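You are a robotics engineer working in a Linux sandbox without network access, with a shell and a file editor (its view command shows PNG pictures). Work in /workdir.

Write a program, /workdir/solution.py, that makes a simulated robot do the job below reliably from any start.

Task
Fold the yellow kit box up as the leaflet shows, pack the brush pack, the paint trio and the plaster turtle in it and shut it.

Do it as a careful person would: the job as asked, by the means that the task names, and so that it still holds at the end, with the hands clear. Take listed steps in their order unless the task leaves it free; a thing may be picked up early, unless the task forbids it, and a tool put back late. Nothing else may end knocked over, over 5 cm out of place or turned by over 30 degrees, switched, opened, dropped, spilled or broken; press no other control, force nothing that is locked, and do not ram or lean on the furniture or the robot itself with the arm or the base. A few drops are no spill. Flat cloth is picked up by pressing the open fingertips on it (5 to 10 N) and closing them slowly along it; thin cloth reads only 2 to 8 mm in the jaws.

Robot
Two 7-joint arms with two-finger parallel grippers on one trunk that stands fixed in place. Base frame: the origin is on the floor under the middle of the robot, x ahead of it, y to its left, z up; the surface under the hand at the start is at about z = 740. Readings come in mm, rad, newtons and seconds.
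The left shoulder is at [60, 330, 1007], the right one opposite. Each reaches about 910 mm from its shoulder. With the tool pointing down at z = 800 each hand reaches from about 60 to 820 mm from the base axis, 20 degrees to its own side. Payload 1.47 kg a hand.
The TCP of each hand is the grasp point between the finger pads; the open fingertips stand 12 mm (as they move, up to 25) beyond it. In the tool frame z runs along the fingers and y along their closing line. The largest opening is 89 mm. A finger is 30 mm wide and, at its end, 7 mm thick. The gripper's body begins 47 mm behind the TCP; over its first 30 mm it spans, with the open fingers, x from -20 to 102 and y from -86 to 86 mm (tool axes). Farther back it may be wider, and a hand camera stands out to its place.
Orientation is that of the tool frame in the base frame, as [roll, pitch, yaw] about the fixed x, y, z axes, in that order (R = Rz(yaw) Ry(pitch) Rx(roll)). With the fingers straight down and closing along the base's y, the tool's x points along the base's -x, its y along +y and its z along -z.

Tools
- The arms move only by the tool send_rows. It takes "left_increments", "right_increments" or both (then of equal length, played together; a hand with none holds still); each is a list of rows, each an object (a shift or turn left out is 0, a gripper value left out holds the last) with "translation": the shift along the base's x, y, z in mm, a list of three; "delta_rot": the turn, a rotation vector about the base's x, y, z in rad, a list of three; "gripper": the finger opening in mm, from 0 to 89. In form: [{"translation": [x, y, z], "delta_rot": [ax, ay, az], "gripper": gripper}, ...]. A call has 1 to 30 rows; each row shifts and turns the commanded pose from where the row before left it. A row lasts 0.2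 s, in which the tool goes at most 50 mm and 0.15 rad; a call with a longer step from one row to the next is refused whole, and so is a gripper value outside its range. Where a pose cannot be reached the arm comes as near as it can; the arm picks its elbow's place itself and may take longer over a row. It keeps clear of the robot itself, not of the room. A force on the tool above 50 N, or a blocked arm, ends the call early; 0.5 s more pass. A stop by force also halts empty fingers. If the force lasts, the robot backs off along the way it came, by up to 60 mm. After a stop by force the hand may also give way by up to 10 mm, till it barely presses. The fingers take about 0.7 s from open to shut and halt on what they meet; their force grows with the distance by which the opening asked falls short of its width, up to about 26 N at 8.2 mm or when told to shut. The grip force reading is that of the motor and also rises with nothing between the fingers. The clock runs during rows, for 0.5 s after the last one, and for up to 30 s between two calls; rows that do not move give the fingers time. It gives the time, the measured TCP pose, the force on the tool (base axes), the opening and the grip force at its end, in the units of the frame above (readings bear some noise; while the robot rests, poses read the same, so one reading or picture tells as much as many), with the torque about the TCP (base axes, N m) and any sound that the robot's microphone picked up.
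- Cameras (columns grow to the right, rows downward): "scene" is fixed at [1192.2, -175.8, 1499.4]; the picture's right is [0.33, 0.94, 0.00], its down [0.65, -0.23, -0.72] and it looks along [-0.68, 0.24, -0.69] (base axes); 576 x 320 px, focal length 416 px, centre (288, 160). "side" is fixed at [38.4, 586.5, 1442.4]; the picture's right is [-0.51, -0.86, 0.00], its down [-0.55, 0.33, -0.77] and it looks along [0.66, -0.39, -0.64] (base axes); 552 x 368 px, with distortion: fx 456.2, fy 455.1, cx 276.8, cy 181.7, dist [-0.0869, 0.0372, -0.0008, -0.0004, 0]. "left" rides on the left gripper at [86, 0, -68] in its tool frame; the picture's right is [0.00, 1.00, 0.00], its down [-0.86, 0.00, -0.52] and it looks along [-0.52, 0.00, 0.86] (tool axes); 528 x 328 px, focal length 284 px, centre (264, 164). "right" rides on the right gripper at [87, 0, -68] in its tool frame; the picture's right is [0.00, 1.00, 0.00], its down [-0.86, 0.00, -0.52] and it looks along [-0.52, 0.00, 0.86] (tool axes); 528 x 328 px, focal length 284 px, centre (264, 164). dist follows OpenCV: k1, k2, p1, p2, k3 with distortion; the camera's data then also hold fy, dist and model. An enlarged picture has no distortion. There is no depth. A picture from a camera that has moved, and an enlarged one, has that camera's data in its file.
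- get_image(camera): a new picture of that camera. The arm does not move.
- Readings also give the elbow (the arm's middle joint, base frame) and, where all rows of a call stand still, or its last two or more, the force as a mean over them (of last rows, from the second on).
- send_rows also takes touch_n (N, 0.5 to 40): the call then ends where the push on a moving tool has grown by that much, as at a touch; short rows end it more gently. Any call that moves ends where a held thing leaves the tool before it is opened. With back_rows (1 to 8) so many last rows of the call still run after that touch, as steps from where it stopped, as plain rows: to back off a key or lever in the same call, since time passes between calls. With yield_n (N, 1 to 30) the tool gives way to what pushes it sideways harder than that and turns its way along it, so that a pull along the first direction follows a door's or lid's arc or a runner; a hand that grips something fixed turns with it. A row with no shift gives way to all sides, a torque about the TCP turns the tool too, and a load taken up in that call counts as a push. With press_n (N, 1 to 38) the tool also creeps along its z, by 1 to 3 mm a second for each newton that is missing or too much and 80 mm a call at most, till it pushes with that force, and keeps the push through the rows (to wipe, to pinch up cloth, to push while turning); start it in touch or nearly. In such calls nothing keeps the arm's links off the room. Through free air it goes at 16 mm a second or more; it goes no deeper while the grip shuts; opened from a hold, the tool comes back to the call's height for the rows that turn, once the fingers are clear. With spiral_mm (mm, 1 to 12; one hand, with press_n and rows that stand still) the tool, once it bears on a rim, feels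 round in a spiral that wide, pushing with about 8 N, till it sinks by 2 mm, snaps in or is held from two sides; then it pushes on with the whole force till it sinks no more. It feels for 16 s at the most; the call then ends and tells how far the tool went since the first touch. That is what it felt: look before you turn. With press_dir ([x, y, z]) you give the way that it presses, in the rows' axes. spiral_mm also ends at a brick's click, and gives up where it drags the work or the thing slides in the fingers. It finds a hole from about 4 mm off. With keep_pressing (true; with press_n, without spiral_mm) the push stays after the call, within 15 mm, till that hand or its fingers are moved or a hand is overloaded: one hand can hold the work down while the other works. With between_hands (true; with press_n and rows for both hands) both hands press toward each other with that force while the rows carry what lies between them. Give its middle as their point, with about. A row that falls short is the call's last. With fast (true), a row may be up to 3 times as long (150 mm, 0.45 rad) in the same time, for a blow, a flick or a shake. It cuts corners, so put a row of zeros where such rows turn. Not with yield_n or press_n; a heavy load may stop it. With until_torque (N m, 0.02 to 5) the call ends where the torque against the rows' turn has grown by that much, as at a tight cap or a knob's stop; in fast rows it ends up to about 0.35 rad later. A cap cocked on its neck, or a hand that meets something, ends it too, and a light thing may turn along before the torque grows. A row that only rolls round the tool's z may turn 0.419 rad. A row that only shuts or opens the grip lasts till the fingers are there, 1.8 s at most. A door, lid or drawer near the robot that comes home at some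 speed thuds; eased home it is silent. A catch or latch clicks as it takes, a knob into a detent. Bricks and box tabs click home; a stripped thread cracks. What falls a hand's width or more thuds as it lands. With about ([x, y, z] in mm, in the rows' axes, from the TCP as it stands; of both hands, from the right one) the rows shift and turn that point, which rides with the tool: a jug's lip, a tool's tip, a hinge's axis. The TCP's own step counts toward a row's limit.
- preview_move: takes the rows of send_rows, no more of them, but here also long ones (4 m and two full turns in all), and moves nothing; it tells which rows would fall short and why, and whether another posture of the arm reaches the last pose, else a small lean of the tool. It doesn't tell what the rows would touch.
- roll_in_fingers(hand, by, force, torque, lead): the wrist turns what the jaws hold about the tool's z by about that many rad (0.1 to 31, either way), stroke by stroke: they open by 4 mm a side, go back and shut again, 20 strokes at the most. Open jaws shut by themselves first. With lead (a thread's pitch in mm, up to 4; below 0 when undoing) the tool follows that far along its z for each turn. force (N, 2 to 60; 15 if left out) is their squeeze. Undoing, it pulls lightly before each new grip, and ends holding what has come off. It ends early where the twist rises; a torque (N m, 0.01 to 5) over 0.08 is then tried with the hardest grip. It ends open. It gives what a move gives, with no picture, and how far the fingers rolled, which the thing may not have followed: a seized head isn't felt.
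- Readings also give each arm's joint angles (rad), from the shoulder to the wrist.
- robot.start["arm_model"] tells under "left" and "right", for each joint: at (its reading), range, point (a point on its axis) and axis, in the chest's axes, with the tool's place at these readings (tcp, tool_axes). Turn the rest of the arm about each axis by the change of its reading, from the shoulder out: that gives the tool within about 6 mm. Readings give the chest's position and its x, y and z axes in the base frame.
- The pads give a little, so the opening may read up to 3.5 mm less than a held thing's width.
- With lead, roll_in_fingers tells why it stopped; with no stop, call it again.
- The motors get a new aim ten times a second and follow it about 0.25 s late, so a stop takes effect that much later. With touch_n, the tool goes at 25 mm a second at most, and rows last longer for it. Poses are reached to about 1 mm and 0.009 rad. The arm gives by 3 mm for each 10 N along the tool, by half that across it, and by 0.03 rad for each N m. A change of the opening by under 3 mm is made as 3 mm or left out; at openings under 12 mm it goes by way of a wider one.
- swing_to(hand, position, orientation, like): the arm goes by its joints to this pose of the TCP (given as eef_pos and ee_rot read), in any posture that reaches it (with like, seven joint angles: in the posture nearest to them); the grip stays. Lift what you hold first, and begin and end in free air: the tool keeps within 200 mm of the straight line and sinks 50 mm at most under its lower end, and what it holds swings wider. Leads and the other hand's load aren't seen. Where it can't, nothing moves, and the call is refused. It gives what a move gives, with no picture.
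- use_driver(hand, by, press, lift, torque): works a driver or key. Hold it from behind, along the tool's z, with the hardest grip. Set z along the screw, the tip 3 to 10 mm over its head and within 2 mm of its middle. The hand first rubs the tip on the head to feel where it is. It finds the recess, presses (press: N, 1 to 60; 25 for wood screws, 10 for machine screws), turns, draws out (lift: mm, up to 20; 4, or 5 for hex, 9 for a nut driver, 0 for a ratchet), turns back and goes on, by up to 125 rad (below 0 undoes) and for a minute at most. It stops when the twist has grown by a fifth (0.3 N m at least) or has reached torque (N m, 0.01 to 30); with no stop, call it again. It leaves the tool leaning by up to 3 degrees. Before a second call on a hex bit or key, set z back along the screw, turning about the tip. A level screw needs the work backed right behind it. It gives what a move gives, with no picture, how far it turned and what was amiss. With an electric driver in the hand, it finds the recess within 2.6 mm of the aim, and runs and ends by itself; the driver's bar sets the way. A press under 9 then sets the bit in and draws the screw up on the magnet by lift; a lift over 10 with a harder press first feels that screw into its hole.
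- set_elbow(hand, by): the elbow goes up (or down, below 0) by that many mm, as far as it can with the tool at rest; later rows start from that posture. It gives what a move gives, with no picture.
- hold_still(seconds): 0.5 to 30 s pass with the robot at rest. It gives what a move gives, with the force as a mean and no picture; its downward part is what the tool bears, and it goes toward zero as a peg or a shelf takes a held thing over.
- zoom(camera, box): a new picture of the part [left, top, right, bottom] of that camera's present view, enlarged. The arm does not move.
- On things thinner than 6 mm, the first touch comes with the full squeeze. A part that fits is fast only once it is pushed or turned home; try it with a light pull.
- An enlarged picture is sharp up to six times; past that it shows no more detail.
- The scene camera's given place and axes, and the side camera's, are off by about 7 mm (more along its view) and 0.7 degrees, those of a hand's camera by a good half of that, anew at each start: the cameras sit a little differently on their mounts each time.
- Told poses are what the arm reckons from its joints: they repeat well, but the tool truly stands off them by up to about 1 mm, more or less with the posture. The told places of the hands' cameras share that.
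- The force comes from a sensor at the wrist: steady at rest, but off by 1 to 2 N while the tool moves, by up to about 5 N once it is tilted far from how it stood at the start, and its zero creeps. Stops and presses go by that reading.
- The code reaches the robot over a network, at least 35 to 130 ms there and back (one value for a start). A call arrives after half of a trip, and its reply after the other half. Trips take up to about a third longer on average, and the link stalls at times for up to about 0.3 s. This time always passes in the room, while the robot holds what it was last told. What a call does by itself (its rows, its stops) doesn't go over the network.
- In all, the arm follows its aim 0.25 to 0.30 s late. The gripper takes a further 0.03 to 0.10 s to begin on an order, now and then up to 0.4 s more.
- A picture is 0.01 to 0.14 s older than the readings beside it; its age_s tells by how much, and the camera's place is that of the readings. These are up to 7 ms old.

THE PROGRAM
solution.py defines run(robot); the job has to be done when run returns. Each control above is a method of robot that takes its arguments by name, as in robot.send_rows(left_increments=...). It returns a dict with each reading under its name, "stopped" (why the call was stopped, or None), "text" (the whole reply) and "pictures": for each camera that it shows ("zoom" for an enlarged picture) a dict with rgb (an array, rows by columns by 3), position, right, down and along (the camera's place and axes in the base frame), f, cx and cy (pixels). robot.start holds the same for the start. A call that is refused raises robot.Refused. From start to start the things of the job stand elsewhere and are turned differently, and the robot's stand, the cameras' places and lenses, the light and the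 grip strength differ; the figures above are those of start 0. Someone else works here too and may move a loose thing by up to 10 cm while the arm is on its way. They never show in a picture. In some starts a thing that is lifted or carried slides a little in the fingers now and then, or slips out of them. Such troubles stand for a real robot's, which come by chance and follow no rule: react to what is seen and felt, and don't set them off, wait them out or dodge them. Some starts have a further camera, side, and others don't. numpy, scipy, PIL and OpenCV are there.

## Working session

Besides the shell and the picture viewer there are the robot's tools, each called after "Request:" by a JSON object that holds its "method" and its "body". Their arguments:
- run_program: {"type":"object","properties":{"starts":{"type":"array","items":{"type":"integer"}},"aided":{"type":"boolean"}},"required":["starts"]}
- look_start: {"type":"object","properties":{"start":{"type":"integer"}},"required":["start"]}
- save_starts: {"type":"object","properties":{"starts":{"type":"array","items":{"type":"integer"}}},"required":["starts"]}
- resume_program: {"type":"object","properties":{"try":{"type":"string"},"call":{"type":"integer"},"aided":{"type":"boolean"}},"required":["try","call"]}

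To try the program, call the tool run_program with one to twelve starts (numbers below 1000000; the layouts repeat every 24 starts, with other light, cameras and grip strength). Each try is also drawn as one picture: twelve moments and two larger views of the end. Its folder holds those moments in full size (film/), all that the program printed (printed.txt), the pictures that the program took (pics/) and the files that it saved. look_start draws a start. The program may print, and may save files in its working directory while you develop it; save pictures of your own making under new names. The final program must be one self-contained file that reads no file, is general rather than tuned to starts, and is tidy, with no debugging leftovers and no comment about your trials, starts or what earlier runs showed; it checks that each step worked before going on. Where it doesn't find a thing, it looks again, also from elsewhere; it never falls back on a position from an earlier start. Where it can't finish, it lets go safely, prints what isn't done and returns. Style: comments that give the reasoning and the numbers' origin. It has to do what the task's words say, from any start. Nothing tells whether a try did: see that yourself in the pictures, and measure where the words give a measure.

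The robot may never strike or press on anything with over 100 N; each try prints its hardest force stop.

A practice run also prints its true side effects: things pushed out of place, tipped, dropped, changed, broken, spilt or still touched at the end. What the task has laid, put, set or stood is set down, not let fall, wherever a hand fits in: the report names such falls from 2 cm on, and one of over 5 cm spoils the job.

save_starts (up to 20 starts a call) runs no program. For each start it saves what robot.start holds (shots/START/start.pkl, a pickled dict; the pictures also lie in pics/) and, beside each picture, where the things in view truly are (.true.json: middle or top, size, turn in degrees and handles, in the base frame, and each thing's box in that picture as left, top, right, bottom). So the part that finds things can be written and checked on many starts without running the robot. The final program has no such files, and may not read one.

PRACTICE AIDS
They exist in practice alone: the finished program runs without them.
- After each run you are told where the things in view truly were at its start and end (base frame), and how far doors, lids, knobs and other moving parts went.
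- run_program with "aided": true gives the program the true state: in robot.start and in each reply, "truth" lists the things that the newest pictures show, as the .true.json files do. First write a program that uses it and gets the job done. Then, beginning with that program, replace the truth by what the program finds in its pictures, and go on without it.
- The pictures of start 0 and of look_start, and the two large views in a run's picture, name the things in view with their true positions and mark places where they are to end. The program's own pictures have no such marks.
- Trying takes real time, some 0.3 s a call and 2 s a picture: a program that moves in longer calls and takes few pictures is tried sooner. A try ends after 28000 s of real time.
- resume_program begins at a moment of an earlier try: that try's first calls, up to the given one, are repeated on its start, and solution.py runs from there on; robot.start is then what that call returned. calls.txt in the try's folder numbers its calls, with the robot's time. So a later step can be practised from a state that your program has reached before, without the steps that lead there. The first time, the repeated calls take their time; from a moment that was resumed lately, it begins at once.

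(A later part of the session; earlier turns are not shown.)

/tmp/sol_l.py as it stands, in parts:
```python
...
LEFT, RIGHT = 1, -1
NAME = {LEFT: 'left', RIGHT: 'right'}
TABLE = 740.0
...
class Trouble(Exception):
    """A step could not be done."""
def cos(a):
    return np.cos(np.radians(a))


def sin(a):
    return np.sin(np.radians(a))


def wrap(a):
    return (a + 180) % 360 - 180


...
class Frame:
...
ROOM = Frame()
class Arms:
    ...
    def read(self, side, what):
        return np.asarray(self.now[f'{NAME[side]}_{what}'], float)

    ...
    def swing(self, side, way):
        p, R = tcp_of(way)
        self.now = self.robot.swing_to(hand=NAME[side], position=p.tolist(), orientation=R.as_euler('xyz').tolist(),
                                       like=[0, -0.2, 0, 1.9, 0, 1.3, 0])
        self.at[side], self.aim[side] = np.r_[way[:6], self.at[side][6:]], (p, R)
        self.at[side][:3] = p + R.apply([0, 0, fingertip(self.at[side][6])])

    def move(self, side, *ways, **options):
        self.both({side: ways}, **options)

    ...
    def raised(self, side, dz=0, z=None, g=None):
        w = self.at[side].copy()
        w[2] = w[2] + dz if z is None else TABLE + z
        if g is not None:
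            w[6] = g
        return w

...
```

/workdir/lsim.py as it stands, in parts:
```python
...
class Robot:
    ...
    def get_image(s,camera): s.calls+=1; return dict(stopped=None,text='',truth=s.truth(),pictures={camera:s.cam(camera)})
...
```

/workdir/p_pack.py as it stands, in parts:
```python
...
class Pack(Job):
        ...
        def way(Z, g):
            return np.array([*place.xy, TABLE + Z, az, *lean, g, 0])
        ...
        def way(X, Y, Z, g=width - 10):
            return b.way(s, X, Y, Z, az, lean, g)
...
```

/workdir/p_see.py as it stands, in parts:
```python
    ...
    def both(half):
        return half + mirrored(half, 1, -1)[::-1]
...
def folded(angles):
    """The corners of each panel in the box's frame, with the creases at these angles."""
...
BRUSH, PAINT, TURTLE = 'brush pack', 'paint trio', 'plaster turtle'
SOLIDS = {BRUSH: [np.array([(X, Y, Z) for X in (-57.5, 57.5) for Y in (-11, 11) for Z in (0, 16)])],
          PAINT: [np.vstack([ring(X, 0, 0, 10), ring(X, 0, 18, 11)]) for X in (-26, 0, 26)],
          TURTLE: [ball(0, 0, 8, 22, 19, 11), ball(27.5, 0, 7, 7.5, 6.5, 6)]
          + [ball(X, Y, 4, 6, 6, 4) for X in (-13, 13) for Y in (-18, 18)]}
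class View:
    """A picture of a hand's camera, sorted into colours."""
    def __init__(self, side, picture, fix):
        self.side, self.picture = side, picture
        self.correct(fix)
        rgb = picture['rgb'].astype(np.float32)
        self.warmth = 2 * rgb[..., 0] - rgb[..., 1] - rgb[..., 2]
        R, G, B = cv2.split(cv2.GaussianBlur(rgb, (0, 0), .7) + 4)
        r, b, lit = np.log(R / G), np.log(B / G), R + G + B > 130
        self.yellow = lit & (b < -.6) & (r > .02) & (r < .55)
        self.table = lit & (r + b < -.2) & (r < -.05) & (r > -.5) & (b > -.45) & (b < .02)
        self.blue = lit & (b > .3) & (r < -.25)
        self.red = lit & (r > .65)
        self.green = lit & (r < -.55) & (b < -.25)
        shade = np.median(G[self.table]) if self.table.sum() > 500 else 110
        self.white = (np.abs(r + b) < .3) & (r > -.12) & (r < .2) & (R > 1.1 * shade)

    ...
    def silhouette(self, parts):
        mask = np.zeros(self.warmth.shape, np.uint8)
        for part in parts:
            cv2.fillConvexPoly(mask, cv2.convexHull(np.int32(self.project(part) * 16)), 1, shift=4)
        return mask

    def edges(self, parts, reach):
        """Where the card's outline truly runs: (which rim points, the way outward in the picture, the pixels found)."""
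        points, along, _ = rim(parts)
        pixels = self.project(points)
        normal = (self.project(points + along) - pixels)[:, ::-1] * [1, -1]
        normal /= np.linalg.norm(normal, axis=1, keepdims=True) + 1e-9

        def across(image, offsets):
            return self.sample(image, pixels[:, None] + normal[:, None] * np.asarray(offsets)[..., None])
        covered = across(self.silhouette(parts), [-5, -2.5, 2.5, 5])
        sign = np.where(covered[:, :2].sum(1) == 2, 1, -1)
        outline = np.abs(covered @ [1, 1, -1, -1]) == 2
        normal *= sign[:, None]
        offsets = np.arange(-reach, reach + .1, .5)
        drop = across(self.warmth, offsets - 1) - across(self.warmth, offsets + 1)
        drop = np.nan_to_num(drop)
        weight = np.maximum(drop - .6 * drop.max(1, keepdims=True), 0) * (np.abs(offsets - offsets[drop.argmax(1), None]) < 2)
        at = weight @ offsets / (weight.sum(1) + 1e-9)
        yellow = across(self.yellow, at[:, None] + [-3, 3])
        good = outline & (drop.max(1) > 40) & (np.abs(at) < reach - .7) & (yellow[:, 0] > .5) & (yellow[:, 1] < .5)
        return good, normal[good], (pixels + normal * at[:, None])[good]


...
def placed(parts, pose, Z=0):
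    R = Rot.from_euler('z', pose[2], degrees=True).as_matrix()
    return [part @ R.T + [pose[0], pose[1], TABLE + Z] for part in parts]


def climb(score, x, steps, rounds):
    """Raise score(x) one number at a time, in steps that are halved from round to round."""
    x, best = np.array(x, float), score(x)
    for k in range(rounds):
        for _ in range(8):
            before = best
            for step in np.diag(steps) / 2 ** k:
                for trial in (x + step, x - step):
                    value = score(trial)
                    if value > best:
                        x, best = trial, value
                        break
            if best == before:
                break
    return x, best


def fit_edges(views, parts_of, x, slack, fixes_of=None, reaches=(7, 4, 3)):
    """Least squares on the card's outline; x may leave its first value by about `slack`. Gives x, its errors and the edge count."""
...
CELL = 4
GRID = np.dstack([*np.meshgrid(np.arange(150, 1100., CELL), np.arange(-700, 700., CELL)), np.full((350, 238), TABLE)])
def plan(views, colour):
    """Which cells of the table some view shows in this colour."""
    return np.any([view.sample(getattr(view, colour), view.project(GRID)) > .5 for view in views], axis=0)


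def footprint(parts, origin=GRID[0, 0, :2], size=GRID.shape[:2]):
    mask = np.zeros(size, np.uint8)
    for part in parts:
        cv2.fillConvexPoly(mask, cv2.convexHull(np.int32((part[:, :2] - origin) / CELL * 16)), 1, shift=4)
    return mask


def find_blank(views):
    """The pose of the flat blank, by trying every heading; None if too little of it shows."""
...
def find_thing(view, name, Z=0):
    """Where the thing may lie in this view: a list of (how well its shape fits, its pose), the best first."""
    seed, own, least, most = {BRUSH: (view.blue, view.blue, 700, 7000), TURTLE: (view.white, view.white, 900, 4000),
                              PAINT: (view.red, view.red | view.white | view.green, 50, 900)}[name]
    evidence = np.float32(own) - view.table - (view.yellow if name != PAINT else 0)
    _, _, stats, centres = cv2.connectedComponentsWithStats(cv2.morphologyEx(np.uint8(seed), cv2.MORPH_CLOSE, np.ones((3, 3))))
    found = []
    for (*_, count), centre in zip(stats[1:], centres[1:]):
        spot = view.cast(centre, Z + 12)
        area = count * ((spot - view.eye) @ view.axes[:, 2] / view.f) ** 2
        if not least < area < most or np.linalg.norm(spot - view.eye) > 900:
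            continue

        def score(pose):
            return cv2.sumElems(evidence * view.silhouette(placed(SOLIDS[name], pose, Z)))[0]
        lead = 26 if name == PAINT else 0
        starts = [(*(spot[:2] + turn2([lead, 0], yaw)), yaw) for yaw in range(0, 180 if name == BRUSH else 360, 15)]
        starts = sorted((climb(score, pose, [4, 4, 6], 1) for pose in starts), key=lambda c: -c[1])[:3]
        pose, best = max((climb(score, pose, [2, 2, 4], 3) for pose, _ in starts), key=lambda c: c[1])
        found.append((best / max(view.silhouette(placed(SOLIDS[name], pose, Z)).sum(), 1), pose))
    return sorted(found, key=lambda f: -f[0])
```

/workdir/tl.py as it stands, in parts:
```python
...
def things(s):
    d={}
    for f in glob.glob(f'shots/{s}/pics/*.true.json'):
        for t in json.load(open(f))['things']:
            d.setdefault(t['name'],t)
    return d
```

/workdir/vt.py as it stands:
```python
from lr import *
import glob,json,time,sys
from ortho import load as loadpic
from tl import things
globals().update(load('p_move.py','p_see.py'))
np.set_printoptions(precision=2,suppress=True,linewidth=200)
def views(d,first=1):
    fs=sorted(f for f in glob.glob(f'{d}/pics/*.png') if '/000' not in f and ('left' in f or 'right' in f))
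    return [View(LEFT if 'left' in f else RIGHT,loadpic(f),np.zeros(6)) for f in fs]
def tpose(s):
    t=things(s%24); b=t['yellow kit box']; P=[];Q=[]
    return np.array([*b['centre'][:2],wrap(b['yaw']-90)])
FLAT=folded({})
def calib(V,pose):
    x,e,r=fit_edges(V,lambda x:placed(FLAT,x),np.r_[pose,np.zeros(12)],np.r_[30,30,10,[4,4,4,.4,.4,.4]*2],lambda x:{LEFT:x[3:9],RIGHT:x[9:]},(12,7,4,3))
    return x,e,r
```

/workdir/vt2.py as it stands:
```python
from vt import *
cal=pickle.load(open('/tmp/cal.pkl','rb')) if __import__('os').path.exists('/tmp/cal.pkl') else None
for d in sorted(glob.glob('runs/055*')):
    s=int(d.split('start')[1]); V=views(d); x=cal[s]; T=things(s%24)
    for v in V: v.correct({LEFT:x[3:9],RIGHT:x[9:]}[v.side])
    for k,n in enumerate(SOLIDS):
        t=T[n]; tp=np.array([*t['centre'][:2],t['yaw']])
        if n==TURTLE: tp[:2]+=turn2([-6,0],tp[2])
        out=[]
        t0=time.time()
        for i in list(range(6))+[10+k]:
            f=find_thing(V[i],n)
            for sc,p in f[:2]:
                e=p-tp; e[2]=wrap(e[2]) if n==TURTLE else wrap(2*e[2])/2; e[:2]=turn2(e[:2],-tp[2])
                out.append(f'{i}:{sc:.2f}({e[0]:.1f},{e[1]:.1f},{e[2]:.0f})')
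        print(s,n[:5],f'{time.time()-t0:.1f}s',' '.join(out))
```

```bash
cd /workdir && cp p_fold.py p_fold_c8.py && cp p_pack.py p_pack_c8.py && cp dev.py dev_c8.py && python3 - <<'E'
import re
s=open('p_see.py').read()
old=s[s.index("        found.append((best / max("):]
s=s.replace(old,'''        # A true thing stands by itself: the table or the card shows all round it.
        shape = view.silhouette(placed(SOLIDS[name], pose, Z))
        around = (cv2.dilate(shape, np.ones((15, 15))) > cv2.dilate(shape, np.ones((5, 5)))) & view.lit
        if around.any():
            found.append((best / shape.sum() * (view.table | view.yellow)[around].mean(), Frame(*pose)))
    return sorted(found, key=lambda f: -f[0])
''')
s=s.replace("r, b, lit = np.log(R / G), np.log(B / G), R + G + B > 130\n","r, b = np.log(R / G), np.log(B / G)\n        self.lit = lit = R + G + B > 130\n")
s=s.replace("""        self.white = (np.abs""","""        self.card = np.float32(1.3 * self.yellow - .7 * self.table - .3 * lit)
        self.white = (np.abs""")
open('p_see.py','w').write(s)
E
cat > p_look.py <<'E'


SHOULDER = {s: np.array([60., s * 330]) for s in NAME}
MIDDLE = np.array([-42., 0.])
SURVEY = [(470, 280, 330, 0, (-22, 0)), (620, 300, 300, 0, (-40, 0)), (540, 230, 330, 90, (0, -8))]
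GOOD_FIT = {BRUSH: .45, PAINT: .35, TURTLE: .6}


def within_reach(s, way):
    """Lean the hand back toward its shoulder where it must: upright it reaches 720 mm, and 4.6 mm more for each degree."""
    out = way[:2] - SHOULDER[s]
    distance = np.linalg.norm(out)
    needed = np.clip((distance - 705 + .25 * max(way[2] - TABLE - 70, 0)) / 4.6, -90, 25)
    way[4:6] -= out / distance * max(needed + way[4:6] @ out / distance, 0)
    return way


def grown(mask, mm):
    return cv2.distanceTransform(np.uint8(mask == 0), cv2.DIST_L2, 3) * CELL <= mm


class Watcher:
    """Keeps track of the table, the box and the things, by the hands' cameras."""

    def __init__(self, robot):
        self.robot, self.arms = robot, Arms(robot)
        self.fix = {s: np.zeros(6) for s in NAME}
        self.box, self.bent, self.locked, self.things = None, {}, {}, {}

    def note(self, *a):
        pass

    def view(self, s):
        return View(s, self.robot.get_image(camera=NAME[s])['pictures'][NAME[s]], self.fix[s])

    def survey(self, aside=0):
        views = []
        for X, Y, *rest in SURVEY:
            self.arms.both({s: [ROOM.way(s, X - aside / 2, Y + aside, *rest, 89)] for s in NAME})
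            views += [self.view(s) for s in NAME]
        return views

    def take_bearings(self):
        a = self.arms
        for s in NAME:
            a.swing(s, ROOM.way(s, *SURVEY[0], 89))
        for aside in (0, 60, 120):
            far = self.survey(aside)
            pose = find_blank(far)
            if pose is not None and self.calibrate(far, pose):
                break
        else:
            raise Trouble('the flat blank was not found')
        for name in SOLIDS:
            self.spot(name, far) or self.search(name)
        self.map_table(far)
        self.note('bearings', self.fix, self.edge, self.foot)

    def calibrate(self, far, pose):
        """Fit the blank's pose together with the cameras' errors of mounting; near views tell a shift from a turn."""
        a, views, middle = self.arms, list(far), Frame(*pose).out(MIDDLE)
        a.both({s: [ROOM.way(s, 450, 400, 260, 45, (0, 10), 89)] for s in NAME})
        for s in NAME:
            for Z, az in ((170, 75), (120, -20)):
                a.move(s, within_reach(s, Frame(*middle).way(s, 10 * cos(az), 10 * sin(az), Z, az, (-8, 12), 89)))
                views.append(self.view(s))
            a.move(s, ROOM.way(s, 450, 400, 200, 20, (0, 10), 89))
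        flat = folded({})
        x = fit_edges(views, lambda x: placed(flat, x), np.r_[pose, np.zeros(12)], np.r_[30, 30, 10, [4, 4, 4, .4, .4, .4] * 2],
                      lambda x: {LEFT: x[3:9], RIGHT: x[9:]}, (12, 7, 4, 3))[0]
        self.box, self.fix = Frame(*x[:3]), {LEFT: x[3:9], RIGHT: x[9:]}
        self.note('calibrated', [view.stray(placed(flat, x)) for view in views])
        return all(view.stray(placed(flat, x)) < .02 for view in views)

    def map_table(self, views):
        """Find the table's free part, its near edge and the foot of what stands behind the work."""
        green = plan(views, 'table')
        known = self.box_cells() | np.any([self.thing_cells(name) for name in self.things], axis=0)
        self.free = cv2.morphologyEx(np.uint8(green | grown(known, 20)), cv2.MORPH_CLOSE, np.ones((5, 5))) > 0
        xs, ys = GRID[0, :, 0], GRID[:, 0, 1]
        solid = cv2.morphologyEx(np.uint8(green), cv2.MORPH_OPEN, np.ones((3, 3)))
        self.edge = np.percentile(xs[solid[np.abs(ys) < 500].argmax(1)], 35) - CELL / 2
        self.free[:, xs < self.edge] = False
        behind = ~self.free[np.abs(ys) < 240].all(0) & (xs > self.edge + 200)
        self.foot = xs[behind].min(initial=xs[-1])

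    def box_cells(self):
        return footprint(placed(folded({**self.bent, **self.locked}), (*self.box.xy, self.box.yaw))) > 0

    def thing_cells(self, name):
        return footprint(placed(SOLIDS[name], (*self.things[name].xy, self.things[name].yaw))) > 0

    def spot(self, name, views):
        """Take the thing's place from the view that shows it best; False if none does."""
        found = [f for view in views for f in find_thing(view, name) if f[0] > GOOD_FIT[name]]
        if found:
            self.things[name] = max(found, key=lambda f: f[0])[1]
        self.note('spot', name, [(round(f[0], 2), f[1].xy, round(f[1].yaw)) for f in found][:3])
        return bool(found)

    def search(self, name):
        for s in NAME:
            self.arms.move(s, within_reach(s, self.arms.raised(s, z=240)))
        if not any(self.spot(name, self.survey(aside)) for aside in (0, 100, -80)):
            raise Trouble(f'the {name} was not found')
        self.arms.both({s: [self.rest(s)] for s in NAME})

    def rest(self, s):
        return ROOM.way(s, 430, 380, 230, 0, (0, 20), 0)

    def look_down(self):
        """See the flat blank with both hands."""
        above = Frame(*self.box.out(MIDDLE))
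        self.arms.both({s: [within_reach(s, above.way(s, 0, 140, 200, 0, (-15, 5), 89))] for s in NAME})
        self.fit_box([self.view(s) for s in NAME])

    def look(self, s, *doubtful, X=0):
        """See the box from the side."""
        self.arms.move(s, within_reach(s, self.box.way(s, X, 170, 220, 90, g=89)))
        self.fit_box([self.view(s)], doubtful)

    def look_in(self, s, *doubtful):
        """See the box from above its front wall."""
        self.arms.move(s, self.box.way(s, 0, 70, 235, 0, (0, 10), 89))
        view = self.view(s)
        self.fit_box([view], doubtful)
        return view

    def fit_box(self, views, doubtful=()):
        """Fit the box's pose and the angles of its bent creases; the doubtful ones may stand at any angle."""
        creases = list({**dict.fromkeys(doubtful), **self.bent})
        x = first = np.r_[self.box.xy, self.box.yaw, [self.bent.get(name, 0) for name in creases]]

        def parts_of(x):
            return placed(folded({**dict(zip(creases, x[3:])), **self.locked}), x)

        def score(x):
            parts = parts_of(x)
            return sum(cv2.sumElems(view.card * view.silhouette(parts))[0] for view in views) - np.abs(x - first)[3:].sum()

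        def settle(x):
            x = climb(score, x, [8, 8, 4] + [0] * len(creases), 2)[0]
            for unit in np.eye(len(x))[3:3 + len(doubtful)]:
                x = max([x] + [x + unit * (t - x @ unit) for t in range(0, 171, 10)], key=score)
            x = climb(score, x, [4, 4, 2] + [16] * len(creases), 3)[0]
            return x, max(view.stray(parts_of(x)) for view in views)
        x, stray = settle(x)
        if stray > .03:
            # It may have been moved: try all places within 12 cm.
            shifts = [np.r_[dx, dy, turn, np.zeros(len(creases))] for dx in range(-120, 121, 20) for dy in range(-120, 121, 20)
                      for turn in range(-45, 46, 15)]
            x, stray = min((x, stray), settle(first + max(shifts, key=lambda d: score(first + d))), key=lambda c: c[1])
        coarse = x
        x, error, misfit = fit_edges(views, parts_of, x, np.r_[5, 5, 3, [8] * len(creases)])
        self.box, self.bent = Frame(*x[:2], wrap(x[2])), dict(zip(creases, x[3:]))
        self.note('seen', views, first, doubtful, coarse, error, len(misfit), stray)
E
python3 - <<'E'
s=open('/workdir/p_see.py').read()
s=s.replace('''    def edges(self, parts, reach):''','''    def stray(self, parts):
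        """How much of the card's place in the picture shows the bare table."""
        inside = cv2.erode(self.silhouette(parts), np.ones((5, 5))) > 0
        return (inside & self.table).sum() / (inside.sum() + 2000)

    def edges(self, parts, reach):''')
s=s.replace("for step in np.diag(steps) / 2 ** k:","for step in np.diag(steps)[np.nonzero(steps)] / 2 ** k:")
open('/workdir/p_see.py','w').write(s)
E
sed -i 's/e=p-tp;/e=np.r_[p.xy,p.yaw]-tp;/' vt2.py; python3 vt2.py | awk '{o=$1" "$2; for(i=4;i<=NF;i++){split($i,a,"[(,)]"); if(a[2]^2+a[3]^2>100) o=o" BAD"a[1]; else o=o" "a[1]}; print o}'
```

```text
24 brush 1:0.73 3:0.75 5:0.74 10:0.78
24 paint 1:0.57 3:0.36 5:0.55 11:0.68
24 plast 0:0.94 BAD1:-0.07 2:0.60 12:0.94
25 brush 1:0.68 3:0.68 5:0.71 10:0.73
25 paint 1:0.64 3:0.68 5:0.64 11:0.64
25 plast 0:0.94 BAD1:0.01 2:0.98 BAD2:0.50 BAD3:0.31 BAD3:0.08 4:0.96 BAD4:0.24 BAD5:0.06 12:0.96
29 brush 3:0.71 10:0.80
29 paint 1:0.59 3:0.61 11:0.66
29 plast 2:0.84 4:0.81 5:0.93 12:0.94
32 brush 3:0.67 10:0.73
32 paint 1:0.56 3:0.63 11:0.65
32 plast 0:0.93 BAD1:0.01 2:0.97 4:0.95 5:0.93 12:0.95 BAD12:0.24
33 brush 1:0.67 3:0.65 5:0.67 10:0.72
33 paint 3:0.68 5:0.66 11:0.64
33 plast 0:0.96 2:0.97 BAD3:0.22 BAD3:0.02 4:0.97 BAD4:0.23 BAD5:0.04 12:0.94
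34 brush 3:0.62 5:0.65 10:0.75
34 paint 1:0.49 3:0.66 5:0.71 11:0.68
34 plast 0:0.92 2:0.75 BAD3:-0.09 4:0.89 5:0.99 12:0.91
38 brush 1:0.71 3:0.69 5:0.68 10:0.76
38 paint 1:0.64 3:0.65 4:0.46 5:0.66 11:0.65
38 plast BAD1:-0.09 2:0.94 BAD2:0.54 BAD3:0.30 BAD3:-0.09 BAD5:0.35 BAD5:-0.09 12:0.94
40 brush 1:0.61 3:0.62 4:0.50 5:0.62 10:0.70
40 paint 1:0.65 5:0.67 11:0.69
40 plast 0:0.97 BAD1:0.43 BAD1:-0.05 BAD2:0.24 BAD3:0.00 4:0.98 BAD5:-0.09 12:0.92 BAD12:0.37
42 brush 1:0.69 3:0.70 4:0.51 5:0.68 10:0.78
42 paint 1:0.64 3:0.66 5:0.64 11:0.63
42 plast 0:0.96 2:0.98 BAD3:0.60 BAD3:0.00 BAD5:0.47 12:0.87 BAD12:0.39
45 brush 1:0.66 3:0.66 5:0.66 10:0.72
45 paint 1:0.67 5:0.68 11:0.69
45 plast 0:0.97 BAD1:-0.06 BAD3:0.18 4:0.96 BAD4:0.32 5:0.94 BAD5:0.19 12:0.92 BAD12:0.25
46 brush 1:0.63 3:0.58 10:0.73
46 paint 1:0.66 3:0.63 5:0.66 11:0.65
46 plast 0:0.89 2:0.91 BAD3:0.51 BAD3:0.30 4:0.92 12:0.89 BAD12:0.28
47 brush 3:0.69 10:0.78
47 paint 3:0.56 5:0.48 11:0.64
47 plast 0:0.95 2:0.97 BAD3:0.67 4:0.96 BAD5:-0.01 12:0.89 BAD12:0.32
```

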